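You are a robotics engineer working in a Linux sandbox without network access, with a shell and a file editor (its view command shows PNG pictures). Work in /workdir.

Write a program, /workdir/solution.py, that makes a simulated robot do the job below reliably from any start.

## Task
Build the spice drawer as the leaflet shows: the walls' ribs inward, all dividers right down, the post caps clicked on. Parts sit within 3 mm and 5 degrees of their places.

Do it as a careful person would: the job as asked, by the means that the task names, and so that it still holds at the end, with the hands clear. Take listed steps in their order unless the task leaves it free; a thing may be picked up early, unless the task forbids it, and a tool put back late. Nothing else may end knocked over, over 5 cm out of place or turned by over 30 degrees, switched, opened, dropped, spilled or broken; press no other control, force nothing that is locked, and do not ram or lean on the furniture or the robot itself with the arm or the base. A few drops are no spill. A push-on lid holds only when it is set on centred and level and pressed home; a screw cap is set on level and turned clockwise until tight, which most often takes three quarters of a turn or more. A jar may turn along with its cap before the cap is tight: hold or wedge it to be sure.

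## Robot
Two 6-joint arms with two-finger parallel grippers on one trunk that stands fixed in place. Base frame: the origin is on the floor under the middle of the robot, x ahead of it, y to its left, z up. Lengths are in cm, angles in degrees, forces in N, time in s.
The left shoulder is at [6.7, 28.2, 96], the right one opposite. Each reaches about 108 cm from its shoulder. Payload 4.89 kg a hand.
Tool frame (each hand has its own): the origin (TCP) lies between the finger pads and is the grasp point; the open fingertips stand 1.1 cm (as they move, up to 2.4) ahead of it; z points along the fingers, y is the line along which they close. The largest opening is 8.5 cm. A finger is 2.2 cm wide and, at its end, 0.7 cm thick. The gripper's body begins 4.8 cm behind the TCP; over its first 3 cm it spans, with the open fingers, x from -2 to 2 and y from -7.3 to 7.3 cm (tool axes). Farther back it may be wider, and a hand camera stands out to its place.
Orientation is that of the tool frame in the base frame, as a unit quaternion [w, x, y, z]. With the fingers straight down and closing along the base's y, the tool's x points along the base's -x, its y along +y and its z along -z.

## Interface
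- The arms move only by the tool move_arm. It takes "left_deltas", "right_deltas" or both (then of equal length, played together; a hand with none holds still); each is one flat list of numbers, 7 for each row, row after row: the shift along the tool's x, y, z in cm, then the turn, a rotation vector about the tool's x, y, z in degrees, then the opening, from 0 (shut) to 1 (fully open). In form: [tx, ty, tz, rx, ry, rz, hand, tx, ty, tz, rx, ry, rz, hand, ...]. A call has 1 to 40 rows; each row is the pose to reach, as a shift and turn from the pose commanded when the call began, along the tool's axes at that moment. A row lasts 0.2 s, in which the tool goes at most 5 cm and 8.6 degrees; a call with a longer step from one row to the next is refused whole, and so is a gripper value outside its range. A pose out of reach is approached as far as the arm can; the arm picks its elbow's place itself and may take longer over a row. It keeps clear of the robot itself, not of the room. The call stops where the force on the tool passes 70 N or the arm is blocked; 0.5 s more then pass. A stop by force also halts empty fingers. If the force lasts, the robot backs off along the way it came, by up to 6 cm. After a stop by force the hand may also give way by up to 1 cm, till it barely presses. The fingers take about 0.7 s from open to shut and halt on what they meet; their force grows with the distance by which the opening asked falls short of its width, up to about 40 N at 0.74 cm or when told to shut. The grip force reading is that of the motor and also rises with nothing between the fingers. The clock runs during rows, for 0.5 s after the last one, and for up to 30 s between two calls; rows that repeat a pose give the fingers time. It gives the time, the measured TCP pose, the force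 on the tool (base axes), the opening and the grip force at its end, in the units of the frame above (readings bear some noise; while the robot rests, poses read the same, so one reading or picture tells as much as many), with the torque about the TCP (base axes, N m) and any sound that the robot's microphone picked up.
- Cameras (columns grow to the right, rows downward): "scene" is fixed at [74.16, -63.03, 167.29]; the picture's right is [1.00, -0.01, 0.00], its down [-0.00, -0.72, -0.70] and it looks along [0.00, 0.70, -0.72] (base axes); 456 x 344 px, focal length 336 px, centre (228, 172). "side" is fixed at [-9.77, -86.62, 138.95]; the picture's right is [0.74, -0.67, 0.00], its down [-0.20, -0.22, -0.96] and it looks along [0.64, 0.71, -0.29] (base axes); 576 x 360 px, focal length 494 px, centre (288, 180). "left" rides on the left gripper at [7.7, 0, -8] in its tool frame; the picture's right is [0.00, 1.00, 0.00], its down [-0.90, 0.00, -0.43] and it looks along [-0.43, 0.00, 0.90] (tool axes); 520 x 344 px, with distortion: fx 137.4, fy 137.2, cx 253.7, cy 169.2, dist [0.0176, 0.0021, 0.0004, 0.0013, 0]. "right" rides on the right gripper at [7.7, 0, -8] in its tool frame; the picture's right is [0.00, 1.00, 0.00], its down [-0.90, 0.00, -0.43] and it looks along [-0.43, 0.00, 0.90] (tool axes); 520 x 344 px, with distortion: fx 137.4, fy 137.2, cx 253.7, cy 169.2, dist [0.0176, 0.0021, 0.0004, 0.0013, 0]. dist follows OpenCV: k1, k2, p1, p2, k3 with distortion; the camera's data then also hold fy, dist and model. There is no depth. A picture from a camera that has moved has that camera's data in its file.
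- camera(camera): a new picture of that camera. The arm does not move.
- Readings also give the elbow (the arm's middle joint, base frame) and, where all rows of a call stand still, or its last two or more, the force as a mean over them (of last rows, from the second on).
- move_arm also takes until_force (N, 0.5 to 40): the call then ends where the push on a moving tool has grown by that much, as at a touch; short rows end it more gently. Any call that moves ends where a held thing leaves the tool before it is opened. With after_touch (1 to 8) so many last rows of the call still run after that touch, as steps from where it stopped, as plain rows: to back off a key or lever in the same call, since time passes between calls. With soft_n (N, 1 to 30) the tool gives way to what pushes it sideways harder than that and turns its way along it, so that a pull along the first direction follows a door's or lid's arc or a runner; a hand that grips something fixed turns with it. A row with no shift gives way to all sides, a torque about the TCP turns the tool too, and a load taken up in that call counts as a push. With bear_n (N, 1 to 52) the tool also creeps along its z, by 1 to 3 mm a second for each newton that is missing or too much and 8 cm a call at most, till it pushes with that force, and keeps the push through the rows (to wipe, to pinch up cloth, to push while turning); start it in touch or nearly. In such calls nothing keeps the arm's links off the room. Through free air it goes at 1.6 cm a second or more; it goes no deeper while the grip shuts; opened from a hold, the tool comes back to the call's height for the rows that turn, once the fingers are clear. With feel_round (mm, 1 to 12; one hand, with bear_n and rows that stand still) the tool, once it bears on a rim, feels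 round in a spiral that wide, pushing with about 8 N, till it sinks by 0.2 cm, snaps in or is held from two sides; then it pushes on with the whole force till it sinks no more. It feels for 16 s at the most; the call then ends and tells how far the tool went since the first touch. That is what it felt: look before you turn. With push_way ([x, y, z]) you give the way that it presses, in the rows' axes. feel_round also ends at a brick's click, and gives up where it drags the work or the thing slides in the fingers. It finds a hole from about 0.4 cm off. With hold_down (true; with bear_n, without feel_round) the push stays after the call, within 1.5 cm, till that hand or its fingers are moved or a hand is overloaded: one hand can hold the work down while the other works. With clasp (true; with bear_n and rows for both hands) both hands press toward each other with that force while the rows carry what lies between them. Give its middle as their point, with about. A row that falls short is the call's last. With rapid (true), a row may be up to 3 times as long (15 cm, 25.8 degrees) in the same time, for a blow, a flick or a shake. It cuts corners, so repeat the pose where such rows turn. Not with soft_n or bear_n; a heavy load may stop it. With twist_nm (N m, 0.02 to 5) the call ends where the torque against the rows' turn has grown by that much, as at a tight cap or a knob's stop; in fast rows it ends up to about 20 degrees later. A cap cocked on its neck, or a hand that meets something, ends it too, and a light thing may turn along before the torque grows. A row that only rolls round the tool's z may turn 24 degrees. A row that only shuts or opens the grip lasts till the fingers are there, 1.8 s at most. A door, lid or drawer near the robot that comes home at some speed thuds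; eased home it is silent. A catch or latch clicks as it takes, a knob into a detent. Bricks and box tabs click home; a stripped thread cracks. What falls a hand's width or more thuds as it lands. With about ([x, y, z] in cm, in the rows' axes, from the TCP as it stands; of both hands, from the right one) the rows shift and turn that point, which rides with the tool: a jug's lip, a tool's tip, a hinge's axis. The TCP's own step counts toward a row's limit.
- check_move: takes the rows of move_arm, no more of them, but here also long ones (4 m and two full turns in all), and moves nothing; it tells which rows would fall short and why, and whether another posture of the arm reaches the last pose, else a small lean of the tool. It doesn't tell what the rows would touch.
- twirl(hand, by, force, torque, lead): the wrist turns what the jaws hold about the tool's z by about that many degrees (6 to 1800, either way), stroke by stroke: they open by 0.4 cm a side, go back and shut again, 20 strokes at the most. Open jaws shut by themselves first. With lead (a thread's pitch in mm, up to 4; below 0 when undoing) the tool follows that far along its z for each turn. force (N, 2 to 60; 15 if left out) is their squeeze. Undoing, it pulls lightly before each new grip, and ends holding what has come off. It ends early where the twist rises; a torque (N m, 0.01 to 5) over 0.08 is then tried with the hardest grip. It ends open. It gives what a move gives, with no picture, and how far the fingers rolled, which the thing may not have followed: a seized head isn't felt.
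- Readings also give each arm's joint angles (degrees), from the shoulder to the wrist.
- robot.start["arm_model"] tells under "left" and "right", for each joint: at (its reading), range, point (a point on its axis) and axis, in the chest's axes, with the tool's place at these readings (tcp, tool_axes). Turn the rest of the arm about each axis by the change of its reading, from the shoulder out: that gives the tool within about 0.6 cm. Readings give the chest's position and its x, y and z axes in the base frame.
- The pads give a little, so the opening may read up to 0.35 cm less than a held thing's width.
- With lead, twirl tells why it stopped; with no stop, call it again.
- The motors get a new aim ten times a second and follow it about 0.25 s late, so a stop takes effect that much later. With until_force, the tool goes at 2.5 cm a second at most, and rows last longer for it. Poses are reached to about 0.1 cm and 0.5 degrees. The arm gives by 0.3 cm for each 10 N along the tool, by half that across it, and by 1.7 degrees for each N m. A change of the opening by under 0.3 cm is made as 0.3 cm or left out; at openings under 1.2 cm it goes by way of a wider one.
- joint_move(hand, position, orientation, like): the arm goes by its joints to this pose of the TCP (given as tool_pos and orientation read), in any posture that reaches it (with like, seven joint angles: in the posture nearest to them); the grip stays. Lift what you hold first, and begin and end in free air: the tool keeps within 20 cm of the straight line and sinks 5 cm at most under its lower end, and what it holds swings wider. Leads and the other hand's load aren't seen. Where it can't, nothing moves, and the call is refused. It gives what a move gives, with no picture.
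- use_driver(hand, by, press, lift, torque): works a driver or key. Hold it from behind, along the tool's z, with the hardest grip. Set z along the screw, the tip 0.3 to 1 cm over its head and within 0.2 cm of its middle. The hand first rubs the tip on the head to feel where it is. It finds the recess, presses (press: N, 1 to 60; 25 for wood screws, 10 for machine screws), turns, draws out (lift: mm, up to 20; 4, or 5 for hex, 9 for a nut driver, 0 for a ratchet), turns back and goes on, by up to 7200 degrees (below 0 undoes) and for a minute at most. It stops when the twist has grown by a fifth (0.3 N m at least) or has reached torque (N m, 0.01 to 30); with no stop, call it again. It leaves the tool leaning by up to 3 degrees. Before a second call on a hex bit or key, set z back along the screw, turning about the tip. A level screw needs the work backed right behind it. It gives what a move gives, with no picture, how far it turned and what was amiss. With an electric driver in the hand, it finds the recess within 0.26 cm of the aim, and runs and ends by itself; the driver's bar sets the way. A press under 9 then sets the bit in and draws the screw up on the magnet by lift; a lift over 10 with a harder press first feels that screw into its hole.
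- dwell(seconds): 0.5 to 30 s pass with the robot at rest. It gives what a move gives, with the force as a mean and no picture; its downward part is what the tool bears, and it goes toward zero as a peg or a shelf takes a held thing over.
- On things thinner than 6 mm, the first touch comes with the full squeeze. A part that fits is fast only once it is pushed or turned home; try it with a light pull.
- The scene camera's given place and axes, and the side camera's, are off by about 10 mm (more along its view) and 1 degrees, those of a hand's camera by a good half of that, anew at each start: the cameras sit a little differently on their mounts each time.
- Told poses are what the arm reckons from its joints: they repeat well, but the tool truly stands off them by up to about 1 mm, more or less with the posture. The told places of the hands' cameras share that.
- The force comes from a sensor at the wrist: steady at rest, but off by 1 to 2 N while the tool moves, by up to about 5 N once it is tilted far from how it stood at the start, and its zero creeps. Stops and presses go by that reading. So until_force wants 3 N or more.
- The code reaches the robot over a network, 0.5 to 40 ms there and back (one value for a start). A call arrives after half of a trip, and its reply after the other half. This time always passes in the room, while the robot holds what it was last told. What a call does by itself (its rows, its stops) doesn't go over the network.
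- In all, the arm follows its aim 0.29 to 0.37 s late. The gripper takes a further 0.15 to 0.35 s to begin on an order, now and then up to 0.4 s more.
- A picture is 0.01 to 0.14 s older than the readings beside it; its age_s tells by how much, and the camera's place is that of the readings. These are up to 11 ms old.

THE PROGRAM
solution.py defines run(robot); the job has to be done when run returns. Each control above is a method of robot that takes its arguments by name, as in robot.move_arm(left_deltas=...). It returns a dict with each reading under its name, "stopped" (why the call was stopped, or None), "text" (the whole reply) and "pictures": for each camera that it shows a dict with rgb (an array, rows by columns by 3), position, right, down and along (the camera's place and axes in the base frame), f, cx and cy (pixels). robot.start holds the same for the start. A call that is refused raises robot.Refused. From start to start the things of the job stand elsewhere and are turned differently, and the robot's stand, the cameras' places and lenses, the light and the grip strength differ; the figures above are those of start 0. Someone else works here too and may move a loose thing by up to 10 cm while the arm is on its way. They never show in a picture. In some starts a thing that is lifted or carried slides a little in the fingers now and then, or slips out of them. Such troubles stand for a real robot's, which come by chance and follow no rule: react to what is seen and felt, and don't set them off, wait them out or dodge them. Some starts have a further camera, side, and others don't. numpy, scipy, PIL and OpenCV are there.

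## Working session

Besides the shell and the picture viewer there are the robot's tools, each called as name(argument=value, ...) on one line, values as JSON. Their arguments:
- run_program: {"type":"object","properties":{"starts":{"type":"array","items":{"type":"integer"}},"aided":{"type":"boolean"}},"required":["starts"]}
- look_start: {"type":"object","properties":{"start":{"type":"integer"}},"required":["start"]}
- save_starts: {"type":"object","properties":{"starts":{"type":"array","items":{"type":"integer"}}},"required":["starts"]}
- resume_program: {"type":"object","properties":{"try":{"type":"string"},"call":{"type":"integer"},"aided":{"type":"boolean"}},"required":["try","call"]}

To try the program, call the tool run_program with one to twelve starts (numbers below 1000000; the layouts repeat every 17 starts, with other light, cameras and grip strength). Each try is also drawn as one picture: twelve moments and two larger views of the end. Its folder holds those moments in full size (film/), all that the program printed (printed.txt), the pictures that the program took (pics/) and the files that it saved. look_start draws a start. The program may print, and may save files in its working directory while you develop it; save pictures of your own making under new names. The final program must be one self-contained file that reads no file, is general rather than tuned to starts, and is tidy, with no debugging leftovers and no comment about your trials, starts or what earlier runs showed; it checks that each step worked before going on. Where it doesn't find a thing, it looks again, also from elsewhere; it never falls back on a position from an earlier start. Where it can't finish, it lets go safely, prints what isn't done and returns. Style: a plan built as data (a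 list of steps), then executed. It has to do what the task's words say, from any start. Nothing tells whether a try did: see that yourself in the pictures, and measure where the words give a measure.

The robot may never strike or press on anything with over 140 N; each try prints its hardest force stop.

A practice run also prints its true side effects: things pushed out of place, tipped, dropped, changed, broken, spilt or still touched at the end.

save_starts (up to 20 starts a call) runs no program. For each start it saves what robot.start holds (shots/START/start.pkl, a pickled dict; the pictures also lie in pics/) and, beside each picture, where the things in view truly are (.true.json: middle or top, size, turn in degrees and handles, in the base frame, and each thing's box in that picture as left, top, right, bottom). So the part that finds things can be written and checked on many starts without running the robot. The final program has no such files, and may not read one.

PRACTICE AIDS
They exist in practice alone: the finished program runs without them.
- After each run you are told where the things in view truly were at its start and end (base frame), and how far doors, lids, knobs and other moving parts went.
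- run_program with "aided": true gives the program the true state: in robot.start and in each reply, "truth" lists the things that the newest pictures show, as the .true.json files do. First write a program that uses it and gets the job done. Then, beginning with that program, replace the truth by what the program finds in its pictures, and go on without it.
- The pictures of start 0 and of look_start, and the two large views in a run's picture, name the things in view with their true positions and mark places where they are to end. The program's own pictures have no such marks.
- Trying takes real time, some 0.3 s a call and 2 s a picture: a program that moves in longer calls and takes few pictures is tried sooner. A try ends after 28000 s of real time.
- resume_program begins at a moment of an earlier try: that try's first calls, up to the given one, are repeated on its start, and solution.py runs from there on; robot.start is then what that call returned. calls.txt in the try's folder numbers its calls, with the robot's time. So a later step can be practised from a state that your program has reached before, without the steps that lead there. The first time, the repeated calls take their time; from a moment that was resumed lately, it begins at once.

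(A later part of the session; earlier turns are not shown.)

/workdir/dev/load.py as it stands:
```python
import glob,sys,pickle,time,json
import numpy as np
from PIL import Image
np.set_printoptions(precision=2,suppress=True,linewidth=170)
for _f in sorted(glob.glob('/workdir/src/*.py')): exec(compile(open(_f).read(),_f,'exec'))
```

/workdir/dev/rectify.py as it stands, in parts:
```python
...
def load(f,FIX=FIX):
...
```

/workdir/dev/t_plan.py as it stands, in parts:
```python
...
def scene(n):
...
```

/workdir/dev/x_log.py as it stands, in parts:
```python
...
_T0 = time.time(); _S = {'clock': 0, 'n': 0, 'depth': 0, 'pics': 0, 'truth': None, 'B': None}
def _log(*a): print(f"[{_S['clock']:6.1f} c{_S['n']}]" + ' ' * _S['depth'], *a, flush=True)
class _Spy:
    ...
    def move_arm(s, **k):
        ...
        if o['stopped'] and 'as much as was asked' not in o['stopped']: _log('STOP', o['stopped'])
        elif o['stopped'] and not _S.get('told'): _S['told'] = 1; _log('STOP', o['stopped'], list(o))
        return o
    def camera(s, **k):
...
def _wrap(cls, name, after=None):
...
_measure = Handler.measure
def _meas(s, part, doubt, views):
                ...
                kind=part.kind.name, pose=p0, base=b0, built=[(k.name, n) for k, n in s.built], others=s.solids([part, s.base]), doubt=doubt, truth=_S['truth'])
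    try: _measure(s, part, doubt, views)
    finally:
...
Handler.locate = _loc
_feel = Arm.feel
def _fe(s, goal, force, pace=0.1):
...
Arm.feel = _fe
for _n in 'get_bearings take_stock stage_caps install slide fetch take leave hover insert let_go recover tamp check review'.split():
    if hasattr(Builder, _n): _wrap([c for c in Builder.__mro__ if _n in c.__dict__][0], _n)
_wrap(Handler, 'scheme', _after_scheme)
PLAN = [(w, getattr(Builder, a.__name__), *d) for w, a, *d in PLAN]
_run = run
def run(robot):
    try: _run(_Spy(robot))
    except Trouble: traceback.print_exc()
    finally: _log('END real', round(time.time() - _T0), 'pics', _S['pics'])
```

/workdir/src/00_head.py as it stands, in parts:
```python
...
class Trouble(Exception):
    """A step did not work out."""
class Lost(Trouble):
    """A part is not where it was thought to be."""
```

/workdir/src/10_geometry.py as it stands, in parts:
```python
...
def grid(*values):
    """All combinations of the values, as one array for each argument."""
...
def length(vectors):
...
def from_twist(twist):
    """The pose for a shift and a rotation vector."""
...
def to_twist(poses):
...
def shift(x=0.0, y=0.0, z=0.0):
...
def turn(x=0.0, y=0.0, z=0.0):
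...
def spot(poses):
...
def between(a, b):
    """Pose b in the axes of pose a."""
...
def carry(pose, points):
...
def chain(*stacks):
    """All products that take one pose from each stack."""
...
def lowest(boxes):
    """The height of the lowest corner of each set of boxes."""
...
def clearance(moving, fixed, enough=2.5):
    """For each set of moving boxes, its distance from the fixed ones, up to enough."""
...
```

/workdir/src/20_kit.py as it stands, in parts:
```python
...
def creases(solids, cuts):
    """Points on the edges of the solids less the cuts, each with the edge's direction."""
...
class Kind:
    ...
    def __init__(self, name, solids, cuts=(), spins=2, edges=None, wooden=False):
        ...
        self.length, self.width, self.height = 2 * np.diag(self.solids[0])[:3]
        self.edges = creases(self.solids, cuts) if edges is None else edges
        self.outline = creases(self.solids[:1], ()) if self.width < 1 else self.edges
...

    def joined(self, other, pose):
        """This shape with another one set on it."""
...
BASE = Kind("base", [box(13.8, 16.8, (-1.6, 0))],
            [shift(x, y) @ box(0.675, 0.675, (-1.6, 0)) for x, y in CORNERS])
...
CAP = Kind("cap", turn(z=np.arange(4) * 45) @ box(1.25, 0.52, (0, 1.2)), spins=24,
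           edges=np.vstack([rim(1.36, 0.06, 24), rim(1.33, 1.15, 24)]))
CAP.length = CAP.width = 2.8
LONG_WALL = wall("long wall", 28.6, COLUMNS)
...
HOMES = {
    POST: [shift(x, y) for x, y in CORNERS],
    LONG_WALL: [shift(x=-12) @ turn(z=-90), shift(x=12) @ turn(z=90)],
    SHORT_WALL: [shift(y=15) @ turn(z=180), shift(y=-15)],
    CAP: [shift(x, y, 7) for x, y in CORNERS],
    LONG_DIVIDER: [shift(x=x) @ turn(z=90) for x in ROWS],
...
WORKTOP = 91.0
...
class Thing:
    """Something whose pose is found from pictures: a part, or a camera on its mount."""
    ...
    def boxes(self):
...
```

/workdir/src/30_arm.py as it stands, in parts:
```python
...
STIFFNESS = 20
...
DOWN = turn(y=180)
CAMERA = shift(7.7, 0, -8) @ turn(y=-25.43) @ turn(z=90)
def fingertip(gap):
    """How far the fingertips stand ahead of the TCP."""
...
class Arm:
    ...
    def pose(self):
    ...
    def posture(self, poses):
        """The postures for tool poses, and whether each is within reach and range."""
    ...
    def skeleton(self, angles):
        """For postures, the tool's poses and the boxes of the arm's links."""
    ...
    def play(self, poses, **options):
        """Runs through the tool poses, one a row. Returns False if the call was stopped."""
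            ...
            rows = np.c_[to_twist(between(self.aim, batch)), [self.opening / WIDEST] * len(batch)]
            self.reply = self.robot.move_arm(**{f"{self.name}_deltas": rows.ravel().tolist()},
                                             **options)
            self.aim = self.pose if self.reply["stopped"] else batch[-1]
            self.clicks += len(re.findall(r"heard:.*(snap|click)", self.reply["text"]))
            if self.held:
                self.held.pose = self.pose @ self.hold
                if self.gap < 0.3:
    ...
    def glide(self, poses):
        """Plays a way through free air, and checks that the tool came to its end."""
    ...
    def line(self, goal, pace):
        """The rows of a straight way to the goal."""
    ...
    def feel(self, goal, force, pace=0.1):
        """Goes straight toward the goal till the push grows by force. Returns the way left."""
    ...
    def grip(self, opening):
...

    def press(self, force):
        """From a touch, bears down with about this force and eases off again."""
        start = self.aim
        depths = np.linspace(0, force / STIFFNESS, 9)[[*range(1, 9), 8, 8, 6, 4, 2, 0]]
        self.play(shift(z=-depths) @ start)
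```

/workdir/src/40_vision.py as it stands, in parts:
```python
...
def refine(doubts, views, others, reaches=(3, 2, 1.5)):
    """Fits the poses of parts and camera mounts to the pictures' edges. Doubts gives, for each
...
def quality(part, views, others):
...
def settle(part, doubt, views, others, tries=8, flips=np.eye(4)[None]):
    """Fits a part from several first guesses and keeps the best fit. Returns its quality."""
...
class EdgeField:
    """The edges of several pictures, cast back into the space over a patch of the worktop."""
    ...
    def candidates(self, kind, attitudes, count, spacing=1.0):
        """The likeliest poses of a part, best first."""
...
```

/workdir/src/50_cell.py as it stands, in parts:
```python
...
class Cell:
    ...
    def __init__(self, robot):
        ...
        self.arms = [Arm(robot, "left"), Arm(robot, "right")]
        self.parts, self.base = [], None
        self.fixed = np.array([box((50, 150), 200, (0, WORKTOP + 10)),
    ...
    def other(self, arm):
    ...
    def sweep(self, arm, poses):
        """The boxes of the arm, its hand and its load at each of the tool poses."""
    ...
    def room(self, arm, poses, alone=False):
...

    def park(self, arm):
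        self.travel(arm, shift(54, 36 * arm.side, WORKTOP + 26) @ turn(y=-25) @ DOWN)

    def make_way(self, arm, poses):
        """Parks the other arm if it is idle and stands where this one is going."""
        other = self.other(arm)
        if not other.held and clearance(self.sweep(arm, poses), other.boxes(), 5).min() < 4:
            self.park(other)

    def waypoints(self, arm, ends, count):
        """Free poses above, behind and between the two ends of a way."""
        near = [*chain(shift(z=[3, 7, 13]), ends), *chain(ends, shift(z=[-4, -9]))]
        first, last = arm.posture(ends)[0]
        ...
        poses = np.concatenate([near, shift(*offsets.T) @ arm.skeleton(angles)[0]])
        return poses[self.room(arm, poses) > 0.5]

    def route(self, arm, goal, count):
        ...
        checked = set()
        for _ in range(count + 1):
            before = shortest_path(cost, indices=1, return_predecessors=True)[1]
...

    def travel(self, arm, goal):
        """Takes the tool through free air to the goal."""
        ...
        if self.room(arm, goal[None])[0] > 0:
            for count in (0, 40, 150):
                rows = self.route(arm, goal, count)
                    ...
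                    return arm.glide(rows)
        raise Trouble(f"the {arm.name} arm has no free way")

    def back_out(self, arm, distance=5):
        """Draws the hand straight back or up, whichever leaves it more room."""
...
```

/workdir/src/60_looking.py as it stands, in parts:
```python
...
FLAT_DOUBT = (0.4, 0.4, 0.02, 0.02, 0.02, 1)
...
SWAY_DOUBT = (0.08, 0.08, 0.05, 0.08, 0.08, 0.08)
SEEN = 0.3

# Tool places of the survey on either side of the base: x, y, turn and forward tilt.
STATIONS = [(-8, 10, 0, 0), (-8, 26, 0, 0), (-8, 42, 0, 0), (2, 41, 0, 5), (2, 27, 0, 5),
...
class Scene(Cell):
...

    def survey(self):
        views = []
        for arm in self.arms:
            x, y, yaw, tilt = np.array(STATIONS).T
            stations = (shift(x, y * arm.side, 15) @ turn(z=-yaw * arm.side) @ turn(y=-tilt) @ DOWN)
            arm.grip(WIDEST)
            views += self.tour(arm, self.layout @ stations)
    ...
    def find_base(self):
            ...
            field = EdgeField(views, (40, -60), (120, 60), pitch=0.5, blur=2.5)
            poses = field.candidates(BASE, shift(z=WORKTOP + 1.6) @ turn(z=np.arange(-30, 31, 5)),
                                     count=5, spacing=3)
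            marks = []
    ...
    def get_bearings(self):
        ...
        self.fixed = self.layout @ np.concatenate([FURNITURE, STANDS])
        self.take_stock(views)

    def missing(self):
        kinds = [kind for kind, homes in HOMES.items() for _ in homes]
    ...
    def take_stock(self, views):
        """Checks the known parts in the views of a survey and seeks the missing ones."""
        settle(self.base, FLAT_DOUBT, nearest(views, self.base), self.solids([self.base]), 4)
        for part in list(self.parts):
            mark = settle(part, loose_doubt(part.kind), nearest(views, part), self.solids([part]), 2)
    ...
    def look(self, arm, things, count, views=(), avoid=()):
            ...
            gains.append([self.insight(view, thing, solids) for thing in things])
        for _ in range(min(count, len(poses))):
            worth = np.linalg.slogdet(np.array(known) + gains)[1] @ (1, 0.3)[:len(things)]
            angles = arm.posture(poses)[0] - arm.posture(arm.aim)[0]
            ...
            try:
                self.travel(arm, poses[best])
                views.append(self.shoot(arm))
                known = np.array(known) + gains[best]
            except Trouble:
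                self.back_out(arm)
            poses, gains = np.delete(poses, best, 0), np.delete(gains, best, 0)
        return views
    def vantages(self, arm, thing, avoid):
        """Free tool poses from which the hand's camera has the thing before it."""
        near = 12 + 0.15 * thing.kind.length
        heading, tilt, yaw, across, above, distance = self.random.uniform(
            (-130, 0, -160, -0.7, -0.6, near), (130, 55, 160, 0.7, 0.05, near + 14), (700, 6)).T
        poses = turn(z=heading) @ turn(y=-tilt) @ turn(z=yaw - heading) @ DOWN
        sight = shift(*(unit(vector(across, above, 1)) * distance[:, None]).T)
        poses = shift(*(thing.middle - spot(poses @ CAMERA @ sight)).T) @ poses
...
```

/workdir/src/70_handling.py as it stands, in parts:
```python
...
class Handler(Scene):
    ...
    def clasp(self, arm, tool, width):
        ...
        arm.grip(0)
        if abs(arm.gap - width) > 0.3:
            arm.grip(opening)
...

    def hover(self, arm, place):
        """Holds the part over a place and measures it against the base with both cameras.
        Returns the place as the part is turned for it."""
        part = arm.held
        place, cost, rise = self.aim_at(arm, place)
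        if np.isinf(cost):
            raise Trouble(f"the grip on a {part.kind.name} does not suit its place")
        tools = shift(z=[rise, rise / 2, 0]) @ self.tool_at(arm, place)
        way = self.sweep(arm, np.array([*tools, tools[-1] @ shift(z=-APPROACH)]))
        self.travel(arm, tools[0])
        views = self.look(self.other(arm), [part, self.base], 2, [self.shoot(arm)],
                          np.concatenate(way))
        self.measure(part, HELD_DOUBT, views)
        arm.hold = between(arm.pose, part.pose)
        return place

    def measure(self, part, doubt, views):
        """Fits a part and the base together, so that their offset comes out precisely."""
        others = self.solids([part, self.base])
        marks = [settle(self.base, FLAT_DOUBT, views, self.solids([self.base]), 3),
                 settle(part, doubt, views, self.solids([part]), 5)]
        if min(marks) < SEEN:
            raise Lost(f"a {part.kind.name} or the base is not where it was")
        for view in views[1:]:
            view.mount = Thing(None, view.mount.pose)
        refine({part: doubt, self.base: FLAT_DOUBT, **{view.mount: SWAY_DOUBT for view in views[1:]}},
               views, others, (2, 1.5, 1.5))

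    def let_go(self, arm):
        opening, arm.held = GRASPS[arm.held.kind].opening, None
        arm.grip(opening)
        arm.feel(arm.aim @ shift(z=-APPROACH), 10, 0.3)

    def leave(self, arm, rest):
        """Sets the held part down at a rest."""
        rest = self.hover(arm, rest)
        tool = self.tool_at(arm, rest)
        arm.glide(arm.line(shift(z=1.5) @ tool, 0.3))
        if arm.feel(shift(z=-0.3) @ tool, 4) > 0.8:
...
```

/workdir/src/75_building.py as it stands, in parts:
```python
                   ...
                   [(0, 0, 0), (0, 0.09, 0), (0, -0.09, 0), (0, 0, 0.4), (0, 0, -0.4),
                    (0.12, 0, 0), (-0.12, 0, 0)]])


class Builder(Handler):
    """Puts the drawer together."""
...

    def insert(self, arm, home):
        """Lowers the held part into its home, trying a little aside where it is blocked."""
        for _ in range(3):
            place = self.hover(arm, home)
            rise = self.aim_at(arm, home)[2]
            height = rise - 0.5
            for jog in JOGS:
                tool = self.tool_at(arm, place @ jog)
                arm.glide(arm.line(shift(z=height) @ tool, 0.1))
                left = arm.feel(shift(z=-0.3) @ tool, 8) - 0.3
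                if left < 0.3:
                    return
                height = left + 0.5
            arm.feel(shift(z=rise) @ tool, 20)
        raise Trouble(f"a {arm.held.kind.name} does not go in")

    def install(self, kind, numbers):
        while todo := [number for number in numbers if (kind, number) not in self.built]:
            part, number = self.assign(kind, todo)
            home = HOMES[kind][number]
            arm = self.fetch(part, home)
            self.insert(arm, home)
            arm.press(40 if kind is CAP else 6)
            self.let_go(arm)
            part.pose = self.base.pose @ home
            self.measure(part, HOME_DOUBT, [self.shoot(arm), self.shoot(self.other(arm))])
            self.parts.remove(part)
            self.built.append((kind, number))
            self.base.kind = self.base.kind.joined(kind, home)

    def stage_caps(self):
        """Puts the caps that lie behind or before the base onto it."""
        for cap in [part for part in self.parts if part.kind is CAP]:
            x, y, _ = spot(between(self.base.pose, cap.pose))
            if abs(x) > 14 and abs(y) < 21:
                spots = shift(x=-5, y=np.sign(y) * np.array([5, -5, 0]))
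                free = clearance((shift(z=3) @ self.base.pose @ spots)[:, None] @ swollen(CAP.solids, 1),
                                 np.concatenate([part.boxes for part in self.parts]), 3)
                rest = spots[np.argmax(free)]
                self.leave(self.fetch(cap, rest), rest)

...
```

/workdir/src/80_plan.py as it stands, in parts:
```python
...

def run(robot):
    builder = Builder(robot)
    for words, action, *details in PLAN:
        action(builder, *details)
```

View /workdir/v/a.png

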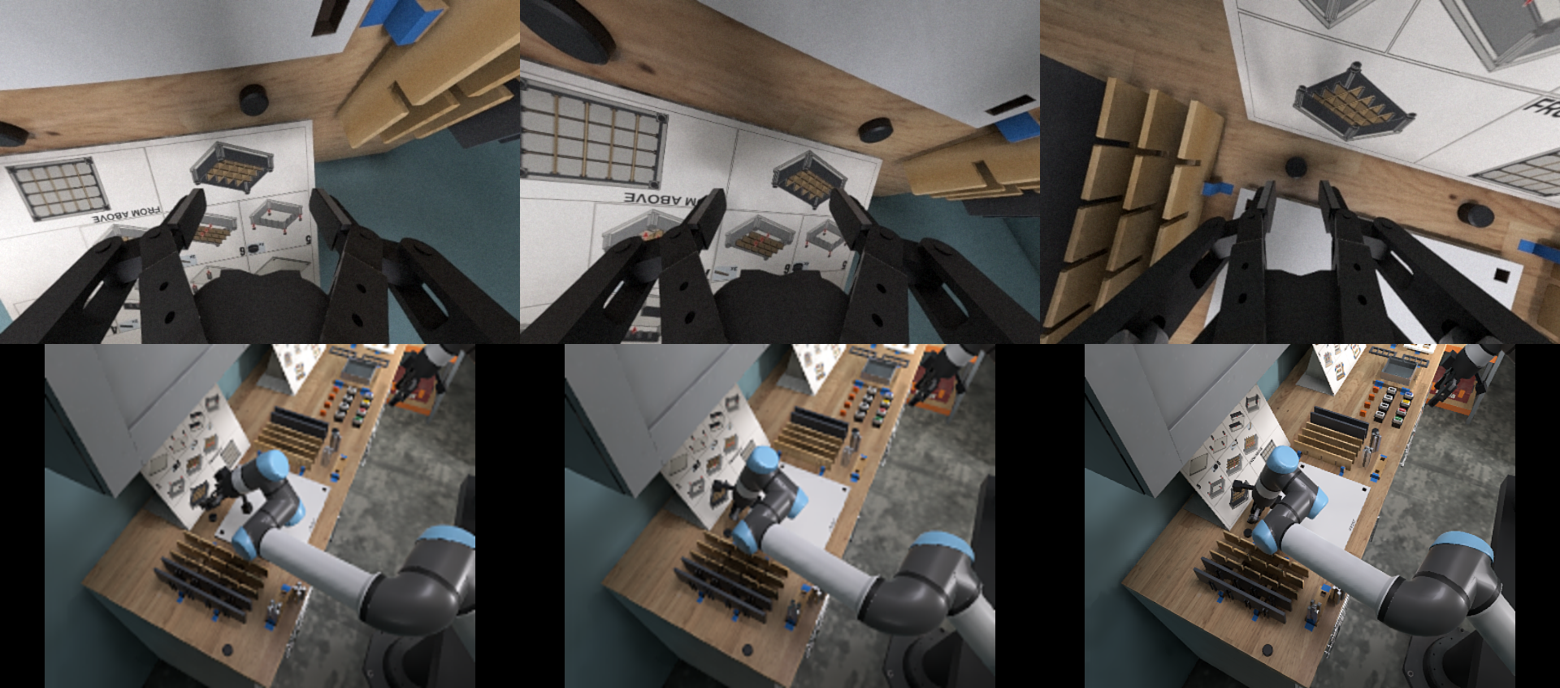

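```bash
cd /workdir; cat > dev/t_mock.py <<'E'
__name__='x'; exec(open('/workdir/dev/t_plan.py').read())
import traceback
class Mock:
    def __init__(s,n):
        s.start=pickle.load(open(f'/workdir/shots/{n}/start.pkl','rb')); s.T={a:Arm(s,a).pose for a in('left','right')}; s.t=0; s.B=None; s.width=0
    def move_arm(s,**k):
        a='left' if 'left_deltas' in k else 'right'; r=np.array(k[a+'_deltas']).reshape(-1,7); P=s.T[a]@from_twist(r[:,:6])
        d=to_twist(between(np.array([s.T[a],*P[:-1]]),P)); assert length(d[:,:3]).max()<5 and length(d[:,3:]).max()<8.6,d
        s.T[a]=P[-1]; s.t+=.2*len(r)+.5; q=Rotation.from_matrix(P[-1][:3,:3]).as_quat()
        return {a+'_tool_pos':spot(P[-1]),a+'_orientation':np.roll(q,1),a+'_finger_gap':r[-1,6]*8.5 or s.width,'stopped':None,'clock':s.t,'text':'heard: snap'}
    def camera(s,camera):
        p=dict(s.start['pictures'][camera]); C=s.T[camera]@CAMERA
        p.update(right=C[:3,0],down=C[:3,1],along=C[:3,2],position=spot(C)); return {'pictures':{camera:p}}
class MB(Builder):
    def get_bearings(s):
        S=scene(s.n); s.base,s.layout,s.fixed,s.parts=S.base,S.layout,S.fixed,S.parts
        for p in s.parts: p.pose=shift(z=max(91-lowest(p.boxes),0))@p.pose
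        for a in s.arms: s.park(a); s.shoot(a)
    def locate(s,*a): pass
    def measure(s,part,doubt,views):
        if len(views)<2: s.notes.append(f'1view:{part.kind.name}')
    def find_frame(s,*a): pass
    def clasp(s,arm,tool,width): s.robot.width=width; super().clasp(arm,tool,width)
    def route(s,arm,goal,count):
        t=time.time(); r=super().route(arm,goal,count); s.rt+=time.time()-t
        if r is not None: s.counts[count]=s.counts.get(count,0)+1
        return r
for arg in sys.argv[1:]:
    n,seed=map(int,(arg+':0').split(':')[:2]); B=MB(Mock(n)); B.n=n; B.random=np.random.default_rng(seed); B.notes=[]; B.counts={}; B.rt=0; t=time.time()
    try:
        for w,a,*d in PLAN: getattr(B,a.__name__)(*d)
    except Trouble as e:
        B.notes.append(f'FAIL {w}: {e} {[f.name for f in traceback.extract_tb(e.__traceback__)][1:]}')
        tb=e.__traceback__
        while tb.tb_next: tb=tb.tb_next
        L=tb.tb_frame.f_locals
        if 'goal' in L and 'arm' in L: B.notes.append(f"from {spot(L['arm'].aim)} to {spot(L['goal'])} room {B.room(L['arm'],np.array([L['arm'].aim,L['goal']]))} alone {B.room(L['arm'],np.array([L['arm'].aim,L['goal']]),True)} other {spot(B.other(L['arm']).aim)}")
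    print(arg,'robot',round(B.robot.t),'cpu',round(time.time()-t),'route',round(B.rt),B.counts,B.notes,flush=True)
E
python - <<'E'
p='/workdir/src/50_cell.py'; s=open(p).read()
s=s.replace("near = [*chain(shift(z=[3, 7, 13]), ends), *chain(ends, shift(z=[-4, -9]))]",
"backs, ups = grid((0, -4, -10), (3, 6, 9, 13))\n        near = [*chain(shift(backs, 0, ups), ends), *chain(ends, shift(z=[-4, -9]))]")
s=s.replace("for count in (0, 40, 150):","for count in (0, 30, 120, 300):")
open(p,'w').write(s)
p='/workdir/src/70_handling.py'; s=open(p).read()
s=s.replace("if abs(arm.gap - width) > 0.3:","if not width - 0.5 < arm.gap < width + 0.3 or arm.gap < 0.3:")
open(p,'w').write(s)
E
export OMP_NUM_THREADS=1 OPENBLAS_NUM_THREADS=1
(timeout 560 python dev/t_mock.py 7 1 3 8 11 2 4 > v/o1.txt 2>&1 &  timeout 560 python dev/t_mock.py 13 15 16 9 12 14  > v/o2.txt 2>&1; wait); cat v/o1.txt v/o2.txt
```

```text
7 robot 290 cpu 25 route 7 {0: 26, 30: 18, 120: 2} ['1view:post', '1view:post', "FAIL slide in the far long wall: the left arm has no free way ['install', 'fetch', 'leave', 'hover', 'travel']", 'from [ 88.93  40.22 101.1 ] to [ 69.01  -4.29 101.61] room [1.08 1.16] alone [1.08 1.16] other [ 54. -36. 117.]']
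1 robot 306 cpu 27 route 6 {0: 24, 30: 20, 120: 2} ['1view:cap', '1view:post', "FAIL slide in the near long wall: the left arm has no free way ['install', 'insert', 'hover', 'travel']", 'from [ 88.98  28.82 101.09] to [ 70.3   -6.69 108.11] room [1.07 1.1 ] alone [1.07 1.1 ] other [ 90.5  -22.05 103.75]']
3 robot 80 cpu 9 route 4 {0: 12, 30: 5} ["FAIL set in the four posts: the left arm has no free way ['install', 'insert', 'hover', 'travel']", 'from [ 71.62  43.56 100.94] to [ 88.96  17.92 101.35] room [1.88 1.3 ] alone [1.88 1.3 ] other [ 71.59  -4.79 100.51]']
8 robot 903 cpu 55 route 12 {0: 84, 30: 52, 120: 7} ['1view:post']
11 robot 901 cpu 54 route 10 {0: 83, 30: 53, 120: 4} ['1view:cap', '1view:cap']
2 robot 917 cpu 63 route 15 {0: 86, 30: 51, 120: 3, 300: 1} []
4 robot 953 cpu 55 route 18 {0: 91, 30: 49, 120: 5, 300: 2} []
13 robot 423 cpu 32 route 4 {0: 38, 30: 25, 120: 3} ['1view:cap', '1view:post', "FAIL slide in the short walls: the right arm has no free way ['install', 'insert', 'hover', 'travel']", 'from [ 80.01 -22.92 101.61] to [ 67.   27.9 108.7] room [ 1.   -4.88] alone [1.  1.1] other [ 54.  36. 117.]']
15 robot 287 cpu 33 route 9 {0: 28, 30: 21} ["FAIL slide in the near long wall: the left arm has no free way ['install', 'insert', 'hover', 'travel']", 'from [ 84.29  35.27 101.1 ] to [ 65.27   3.02 108.14] room [1.05 1.1 ] alone [1.05 1.1 ] other [ 85.46 -12.   103.76]']
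16 robot 916 cpu 68 route 21 {0: 83, 30: 51, 120: 7, 300: 2} []
9 robot 338 cpu 44 route 10 {0: 33, 30: 20, 300: 1, 120: 1} ['1view:cap', "FAIL slide in the far long wall: the left arm has no free way ['install', 'fetch', 'leave', 'hover', 'travel']", 'from [ 84.37  38.78 101.11] to [ 77.51  14.9  101.64] room [1.07 1.2 ] alone [1.07 1.2 ] other [ 81.16  -8.59 110.07]']
12 robot 377 cpu 29 route 13 {0: 35, 30: 20, 120: 5} ['1view:post', "FAIL slide in the short walls: the right arm has no free way ['install', 'insert', 'hover', 'travel']", 'from [ 84.64 -22.9  101.32] to [ 67.61  27.97 108.42] room [ 1.01 -4.05] alone [1.01 1.1 ] other [ 54.  36. 117.]']
14 robot 903 cpu 69 route 24 {0: 92, 30: 42, 120: 7} []
```

```bash
cd /workdir; python - <<'E'
p='/workdir/src/50_cell.py'; s=open(p).read()
s=s.replace("for _ in range(count + 1):","for _ in range(4 * count + 1):")
a=s.index("    def park("); b=s.index("    def waypoints")
s=s[:a]+'''    def park(self, arm):
        berth = shift(48, 50 * arm.side, WORKTOP + 26) @ turn(y=-15) @ DOWN
        if length(spot(arm.aim) - spot(berth)) > 1:
            self.follow_route(arm, berth)

    def make_way(self, arm, poses):
        """Parks the other arm if it is idle and stands where this one is going."""
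        other = self.other(arm)
        if not other.held and clearance(self.sweep(arm, poses), other.boxes(), 5).min() < 4:
            self.park(other)

'''+s[b:]
a=s.index("    def travel("); b=s.index("    def back_out")
s=s[:a]+'''    def follow_route(self, arm, goal, counts=(0, 30, 100, 250)):
        for count in counts if self.room(arm, goal[None])[0] > 0 else ():
            rows = self.route(arm, goal, count)
            if rows is not None:
                return arm.glide(rows)
        raise Trouble(f"the {arm.name} arm has no free way")

    def travel(self, arm, goal, **options):
        """Takes the tool through free air to the goal, with the other arm out of the way."""
        first, last = arm.posture(np.array([arm.aim, goal]))[0]
        poses = arm.skeleton(np.linspace(first, last, 8))[0]
        self.make_way(arm, chain(shift(z=[0, 6]), poses))
        self.follow_route(arm, goal, **options)

'''+s[b:]
open(p,'w').write(s)
p='/workdir/src/60_looking.py'; s=open(p).read()
s=s.replace('''        near = 12 + 0.15 * thing.kind.length
        heading, tilt, yaw, across, above, distance = self.random.uniform(
            (-130, 0, -160, -0.7, -0.6, near), (130, 55, 160, 0.7, 0.05, near + 14), (700, 6)).T
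''','''        heading, tilt, yaw, across, above, distance = self.random.uniform(
            (-130, 0, -160, -0.7, -0.6, 0), (130, 60, 160, 0.7, 0.05, 1), (1500, 6)).T
        distance = 12 + 0.15 * thing.kind.length + 25 * distance ** 2
''')
s=s.replace('''        for _ in range(min(count, len(poses))):
''','''        count += len(views)
        for _ in range(min(count + 2, len(poses))):
            if len(views) == count:
                break
''')
s=s.replace("self.travel(arm, poses[best])","self.travel(arm, poses[best], counts=(0, 30))")
s=s.replace('''            except Trouble:
                self.back_out(arm)
''','''            except NoWay:
                pass
''')
open(p,'w').write(s)
p='/workdir/src/50_cell.py'; s=open(p).read()
s=s.replace('raise Trouble(f"the {arm.name} arm has no free way")','raise NoWay(f"the {arm.name} arm has no free way")')
open(p,'w').write(s)
p='/workdir/src/00_head.py'; s=open(p).read()
s+='''

class NoWay(Trouble):
    """An arm cannot get to a pose."""
'''
open(p,'w').write(s)
p='/workdir/dev/t_mock.py'; s=open(p).read()
s=s.replace("        if r is not None: s.counts[count]=s.counts.get(count,0)+1\n","        if r is not None: s.counts[count]=s.counts.get(count,0)+1\n        elif count>0: s.counts[-count]=s.counts.get(-count,0)+1\n")
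open(p,'w').write(s)
E
export OMP_NUM_THREADS=1 OPENBLAS_NUM_THREADS=1
(timeout 570 python dev/t_mock.py 7 1 3 8 11 2 4 > v/o1.txt 2>&1 &  timeout 570 python dev/t_mock.py 13 15 16 9 12 14  > v/o2.txt 2>&1; wait); cat v/o1.txt v/o2.txt
```

```text
7 robot 932 cpu 50 route 9 {0: 84, 30: 60, -30: 4, 100: 1} ['1view:post']
1 robot 1040 cpu 64 route 11 {0: 94, 30: 61, -30: 1, 100: 1} []
3 robot 929 cpu 55 route 7 {0: 97, 30: 53} []
8 robot 906 cpu 64 route 16 {0: 81, 30: 61, -30: 5} []
11 robot 919 cpu 62 route 9 {0: 87, 30: 58, -30: 1, 100: 1} []
2 robot 920 cpu 65 route 9 {0: 95, 30: 50, -30: 1} []
4 robot 957 cpu 62 route 12 {0: 86, 30: 60, -30: 3, 100: 1} []
13 robot 983 cpu 59 route 8 {0: 91, 30: 61, -30: 1} []
15 robot 992 cpu 71 route 11 {0: 91, 30: 64, -30: 1} []
16 robot 970 cpu 56 route 10 {0: 94, 30: 56, -30: 2, 100: 1} []
9 robot 972 cpu 85 route 17 {0: 83, 30: 66, -30: 7, 100: 1} ['1view:post']
12 robot 878 cpu 54 route 12 {0: 89, 30: 49, -30: 2} []
14 robot 936 cpu 73 route 22 {0: 87, 30: 58, -30: 5, -100: 1, 250: 1} []
```

```bash
cd /workdir; python - <<'E'
p='src/30_arm.py'; s=open(p).read()
a=s.index("    def press(")
s=s[:a]+'''    def press(self, force):
        """From a touch, bears down with about this force and eases off again. Returns the
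        tool's pose under the load."""
        rows = shift(z=np.linspace(0, -force / STIFFNESS, 2 + round(force / 6))) @ self.aim
        self.play(np.array([*rows[1:], rows[-1]]))
        loaded = self.pose
        self.play(self.line(shift(z=loaded[2, 3] - rows[0][2, 3]) @ rows[0], 0.15))
        return loaded
'''
s=s.replace('''            self.reply = self.robot.move_arm(**{f"{self.name}_deltas": rows.ravel().tolist()},
                                             **options)
''','''            try:
                self.reply = self.robot.move_arm(
                    **{f"{self.name}_deltas": rows.ravel().tolist()}, **options)
            except self.robot.Refused as refusal:
                raise Trouble(f"a move was refused: {refusal}") from refusal
''')
open(p,'w').write(s)

p='src/50_cell.py'; s=open(p).read()
s=s.replace('''        return poses[self.room(arm, poses) > 0.5]
''','''        if arm.held:
            x, y, _ = spot(between(self.layout, poses @ arm.hold)).T
            poses = poses[(x > -15) & (abs(y) < 42)]
        return poses[self.room(arm, poses) > 0.5]
''')
s=s.replace("self.parts, self.base = [], None","self.parts, self.base, self.layout = [], None, None")
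open(p,'w').write(s)

p='src/60_looking.py'; s=open(p).read()
s=s.replace('''    def survey(self):
        views = []
        for arm in self.arms:
            x, y, yaw, tilt = np.array(STATIONS).T
            stations = (shift(x, y * arm.side, 15) @ turn(z=-yaw * arm.side) @ turn(y=-tilt) @ DOWN)
''','''    def survey(self, stray=0):
        views = []
        for arm in self.arms:
            x, y, yaw, tilt = (STATIONS + stray * self.random.uniform(
                (-4, -4, -25, 0), (2, 4, 25, 15), (len(STATIONS), 4))).T
            stations = shift(x, y * arm.side, 15) @ turn(z=-yaw * arm.side) @ turn(y=-tilt) @ DOWN
''')
s=s.replace('''        self.take_stock(views)

    def missing''','''        self.parts = []
        self.take_stock(views)
        if self.missing():
            self.take_stock(self.survey(stray=1))

    def shape(self, without=None):
        """The base with what is built on it."""
        shape = BASE
        for kind, number in self.built:
            if (kind, number) != without:
                shape = shape.joined(kind, HOMES[kind][number])
        return shape

    def find_frame(self, views):
        """Fits the base to new views, and seeks it farther off if it has been moved."""
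        others, middle = self.solids([self.base]), spot(self.base.pose)[:2]
        fits = [Thing(self.base.kind, self.base.pose)]
        marks = [settle(fits[0], FLAT_DOUBT, views, others, 3)]
        if marks[0] < SEEN:
            field = EdgeField(views, middle - 14, middle + 14, pitch=0.5, blur=2.5)
            for pose in field.candidates(self.base.kind, BASE_ATTITUDES, count=4, spacing=2):
                fits.append(Thing(self.base.kind, pose))
                marks.append(settle(fits[-1], np.multiply(FLAT_DOUBT, 2), views, self.fixed, 3))
        if max(marks) < 0.8 * SEEN:
            raise Lost("the base is not to be seen")
        self.base.pose = fits[np.argmax(marks)].pose

    def missing''')
s=s.replace("        settle(self.base, FLAT_DOUBT, nearest(views, self.base), self.solids([self.base]), 4)\n","        self.find_frame(nearest(views, self.base))\n")
s=s.replace('''field.candidates(BASE, shift(z=WORKTOP + 1.6) @ turn(z=np.arange(-30, 31, 5)),
                                     count=5, spacing=3)''','field.candidates(BASE, BASE_ATTITUDES, count=5, spacing=3)')
s=s.replace("SEEN = 0.3\n","SEEN = 0.3\nBASE_ATTITUDES = shift(z=WORKTOP + 1.6) @ turn(z=np.arange(-30, 31, 5))\n")
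open(p,'w').write(s)

p='src/70_handling.py'; s=open(p).read()
a=s.index("    def hover("); b=s.index("    def let_go")
s=s[:a]+'''    def hover(self, arm, place):
        """Holds the part over a place and measures it against the base with both cameras.
        Returns the place as the part is turned for it, and the height."""
        part = arm.held
        for _ in range(3):
            place, cost, rise = self.aim_at(arm, place)
            if np.isinf(cost):
                raise Trouble(f"the grip on a {part.kind.name} does not suit its place")
            tools = shift(z=[rise, rise / 2, 0]) @ self.tool_at(arm, place)
            way = self.sweep(arm, np.array([*tools, tools[-1] @ shift(z=-APPROACH)]))
            self.travel(arm, tools[0])
            views = self.look(self.other(arm), [part, self.base], 2, [self.shoot(arm)],
                              np.concatenate(way))
            if self.measure(part, HELD_DOUBT, views) < SEEN / 2:
                raise Lost(f"a {part.kind.name} is not where it was gripped")
            arm.hold = between(arm.pose, part.pose)
            miss = to_twist(between(tools[-1], self.tool_at(arm, place)))
            if length(miss[:3]) < 1 and length(miss[3:]) < 4:
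                return place, rise
        raise Trouble(f"a {part.kind.name} does not hold still in the fingers")

    def measure(self, part, doubt, views):
        """Fits a part and the base together, so that their offset comes out precisely.
        Returns the quality of the part's fit."""
        first = part.pose
        self.find_frame(views)
        if settle(part, doubt, views, self.solids([part]), 5) < SEEN:
            fit = Thing(part.kind, first)
            settle(fit, 3 * np.array(doubt), views, self.solids([part]), 16)
            if quality(fit, views, self.solids([part])) > 1.3 * quality(part, views, self.solids([part])):
                part.pose = fit.pose
        for view in views[1:]:
            view.mount = Thing(None, view.mount.pose)
        refine({part: doubt, self.base: FLAT_DOUBT, **{view.mount: SWAY_DOUBT for view in views[1:]}},
               views, self.solids([part, self.base]), (2, 1.5, 1.5))
        return quality(part, views, self.solids([part]))

'''+s[b:]
s=s.replace("rest = self.hover(arm, rest)\n","rest = self.hover(arm, rest)[0]\n")
s+='''
    def put_aside(self, arm):
        """Gets rid of the held part: at a rest, or else straight down till it touches."""
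        self.back_out(arm)
        rests = self.rests(arm.held)
        costs = np.array([self.aim_at(arm, rest)[1] for rest in rests])
        for rest in rests[np.argsort(costs)[:2]]:
            try:
                return self.leave(arm, rest)
            except Trouble:
                if not arm.held:
                    return None
        arm.feel(shift(z=WORKTOP - lowest(arm.held.boxes)) @ arm.aim, 4, 0.2)
        return self.let_go(arm)

    def free_hands(self):
        for arm in self.arms:
            if arm.held:
                self.put_aside(arm)
            elif arm.aim[2, 3] < WORKTOP + 18:
                self.back_out(arm)
        for arm in sorted(self.arms, key=lambda arm: -arm.aim[2, 3]):
            self.park(arm)
'''
open(p,'w').write(s)

p='src/75_building.py'; s=open(p).read()
a=s.index("    def insert("); b=s.index("    def stage_caps")
s=s[:a]+'''    def insert(self, arm, home):
        """Lowers the held part into its home, trying a little aside where it is blocked."""
        for _ in range(3):
            place, rise = self.hover(arm, home)
            height = rise - 0.5
            for jog in JOGS:
                tool = self.tool_at(arm, place @ jog)
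                arm.glide(arm.line(shift(z=height) @ tool, 0.1))
                left = arm.feel(shift(z=-0.3) @ tool, 8) - 0.3
                if left < 0.35:
                    return place
                height = left + 0.5
            arm.feel(shift(z=rise) @ tool, 20)
        raise Trouble(f"a {arm.held.kind.name} does not go in")

    def tamp(self, part, home):
        """Presses on the top of a part with shut fingers. Returns how far it still stands out."""
        kind, heights = part.kind, []
        for x in (-0.25 * kind.length, 0.25 * kind.length) if kind.width < 1 else (0,):
            crown = shift(x, 0, kind.top)
            tools, solids = shift(z=0.6) @ part.pose @ crown @ TAMPS, self.solids()
            costs = np.array([awkwardness(arm, tools, 0, solids, 3) + 6 * (1 + tools[:, 2, 2])
                              for arm in self.arms])
            if np.isinf(costs.min()):
                raise Trouble(f"no hand can press on a {kind.name}")
            arm, best = np.unravel_index(costs.argmin(), costs.shape)
            arm, home_tool = self.arms[arm], self.base.pose @ home @ crown @ TAMPS[best]
            arm.grip(0)
            self.travel(arm, shift(z=3) @ tools[best])
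            arm.feel(shift(z=home_tool[2, 3] - tools[best][2, 3] - 0.5) @ tools[best], 4)
            heights.append(arm.press(55 if kind is CAP else 20)[2, 3] - home_tool[2, 3])
            arm.glide(arm.line(shift(z=3) @ tools[best], 0.3))
        return max(heights, key=abs)

    def astray(self, part, place):
        """How far a part's edges are from their place at the most, sideways and upward."""
        points = part.kind.edges[:, :3]
        offsets = carry(part.pose, points) - carry(self.base.pose @ place, points)
        return length(offsets[:, :2]).max(), offsets[:, 2].max()

    def install(self, kind, numbers):
        """Builds in a part of this kind at each of these homes."""
        while todo := [number for number in numbers if (kind, number) not in self.built]:
            part, number = self.assign(kind, todo)
            arm = self.fetch(part, HOMES[kind][number])
            clicks = arm.clicks
            place = self.insert(arm, HOMES[kind][number])
            arm.press(35 if kind is CAP else 8)
            self.let_go(arm)
            part.pose = self.base.pose @ place
            views = self.look(self.other(arm), [part, self.base], 1,
                              [self.shoot(arm), self.shoot(self.other(arm))])
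            mark = self.measure(part, HOME_DOUBT, views)
            aside, above = self.astray(part, place)
            if mark < SEEN / 2 or aside > 0.8:
                raise Lost(f"a {kind.name} is not in its place")
            if (arm.clicks == clicks if kind is CAP else above > 0.25) and self.tamp(part, place) > 0.25:
                raise Trouble(f"a {kind.name} does not go right down")
            self.parts.remove(part)
            self.built.append((kind, number))
            self.base.kind = self.shape()

'''+s[b:]
a=s.index("    def find_frame(")
s=s[:a]+'''    def attempt(self, action, *details):
        """Carries out a step of the plan; after trouble, looks round afresh and goes on."""
        for tries_left in range(6, -1, -1):
            try:
                if tries_left < 6:
                    self.free_hands()
                    if self.parts:
                        self.take_stock(self.survey(stray=tries_left < 5))
                return action(self, *details)
            except Trouble:
                if not tries_left:
                    raise
'''
s=s.replace('''class Builder(''','''# Poses of the shut hand over a point that it presses on, with the lowest edge of its tips there.
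TAMPS = chain(turn(z=np.arange(0, 360, 30)),
              [turn(y=tilt) @ shift(x=-np.sign(tilt)) for tilt in range(-45, 46, 15)],
              DOWN @ shift(z=-fingertip(0)))


class Builder(''').replace("(-0.12, 0, 0)]])\n\n\n# Poses","(-0.12, 0, 0)]])\n\n# Poses")
open(p,'w').write(s)

p='src/20_kit.py'; s=open(p).read()
s=s.replace("        self.edges = creases(self.solids, cuts)","        self.top = (self.solids[:, 2, 3] + self.solids[:, 2, 2]).max()\n        self.edges = creases(self.solids, cuts)")
s=s.replace("CAP.length = CAP.width = 2.8","CAP.length, CAP.width, CAP.top = 2.8, 2.8, 1.3")
open(p,'w').write(s)

p='src/80_plan.py'; s=open(p).read()
a=s.index("def run(")
s=s[:a]+'''def run(robot):
    builder = Builder(robot)
    for number, (_, action, *details) in enumerate(PLAN):
        try:
            builder.attempt(action, *details)
        except Trouble as trouble:
            print(f"Stopped, as {trouble}. Not done:", "; ".join(step[0] for step in PLAN[number:]))
            break
    try:
        builder.free_hands()
    except Trouble as trouble:
        print(f"The hands are not clear, as {trouble}.")
'''
open(p,'w').write(s)

p='dev/x_log.py'; s=open(p).read()
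s=s.replace('''def _log(*a): print(f"[{_S['clock']:6.1f} c{_S['n']}]" + ' ' * _S['depth'], *a, flush=True)''','''_LOG = open('log.txt', 'w')
def _log(*a):
    print(f"[{_S['clock']:6.1f} c{_S['n']}]" + ' ' * _S['depth'], *a, flush=True, file=_LOG)
    if a[0] in ('!!', 'STOP', 'END real') and _S.setdefault('said', 0) < 8 or a[0] == 'END real': _S['said'] += 1; print(f"c{_S['n']}", *[str(x)[:110] for x in a])''')
s=s.replace("        elif o['stopped'] and not _S.get('told'): _S['told'] = 1; _log('STOP', o['stopped'], list(o))\n","")
s=s.replace("    try: _measure(s, part, doubt, views)","    try: return _measure(s, part, doubt, views)")
s=s.replace("_feel = Arm.feel","""_grip = Arm.grip
def _gr(s, o):
    _grip(s, o)
    if o == 0: _log('gap', s.gap, s.reply[s.name + '_finger_force'], 'F', s.reply[s.name + '_wrist_force'])
Arm.grip = _gr
_press = Arm.press
def _pr(s, f):
    z = s.pose[2, 3]; o = _press(s, f); _log('press', f, f'sank {z - o[2, 3]:.2f}'); return o
Arm.press = _pr
_feel = Arm.feel""")
s=s.replace("let_go recover tamp check review","let_go free_hands put_aside review").replace("_wrap(Handler, 'scheme', _after_scheme)","_wrap(Handler, 'scheme', _after_scheme)\n_wrap(Builder, 'tamp', lambda s, o, *a: _log('tamp height', f'{o:.2f}'))\n_wrap(Builder, 'astray', lambda s, o, *a: _log('astray', np.array(o)))\n_wrap(Scene, 'take_stock', lambda s, o, *a: _log('stock', [k.name for k in s.missing()], [(p.kind.name, to_twist(between(s.layout, p.pose)).round(1).tolist()) for p in s.parts]))")
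s=s.replace("get_bearings take_stock ","get_bearings ")
s=s.replace("    except Trouble: traceback.print_exc()\n","")
open(p,'w').write(s)
E
sed -i "s/        if len(views)<2: s.notes.append(f'1view:{part.kind.name}')/        if len(views)<2: s.notes.append(f'1view:{part.kind.name}')\n        return 1/; s/^class Mock:/class Mock:\n    Refused=KeyError/" dev/t_mock.py
export OMP_NUM_THREADS=1 OPENBLAS_NUM_THREADS=1; python dev/t_mock.py 7; ./build.sh dev/x_log.py
```

```text
7 robot 1046 cpu 54 route 6 {0: 131, 30: 48, -30: 1, 100: 1} ['1view:post']
1566 solution.py
```

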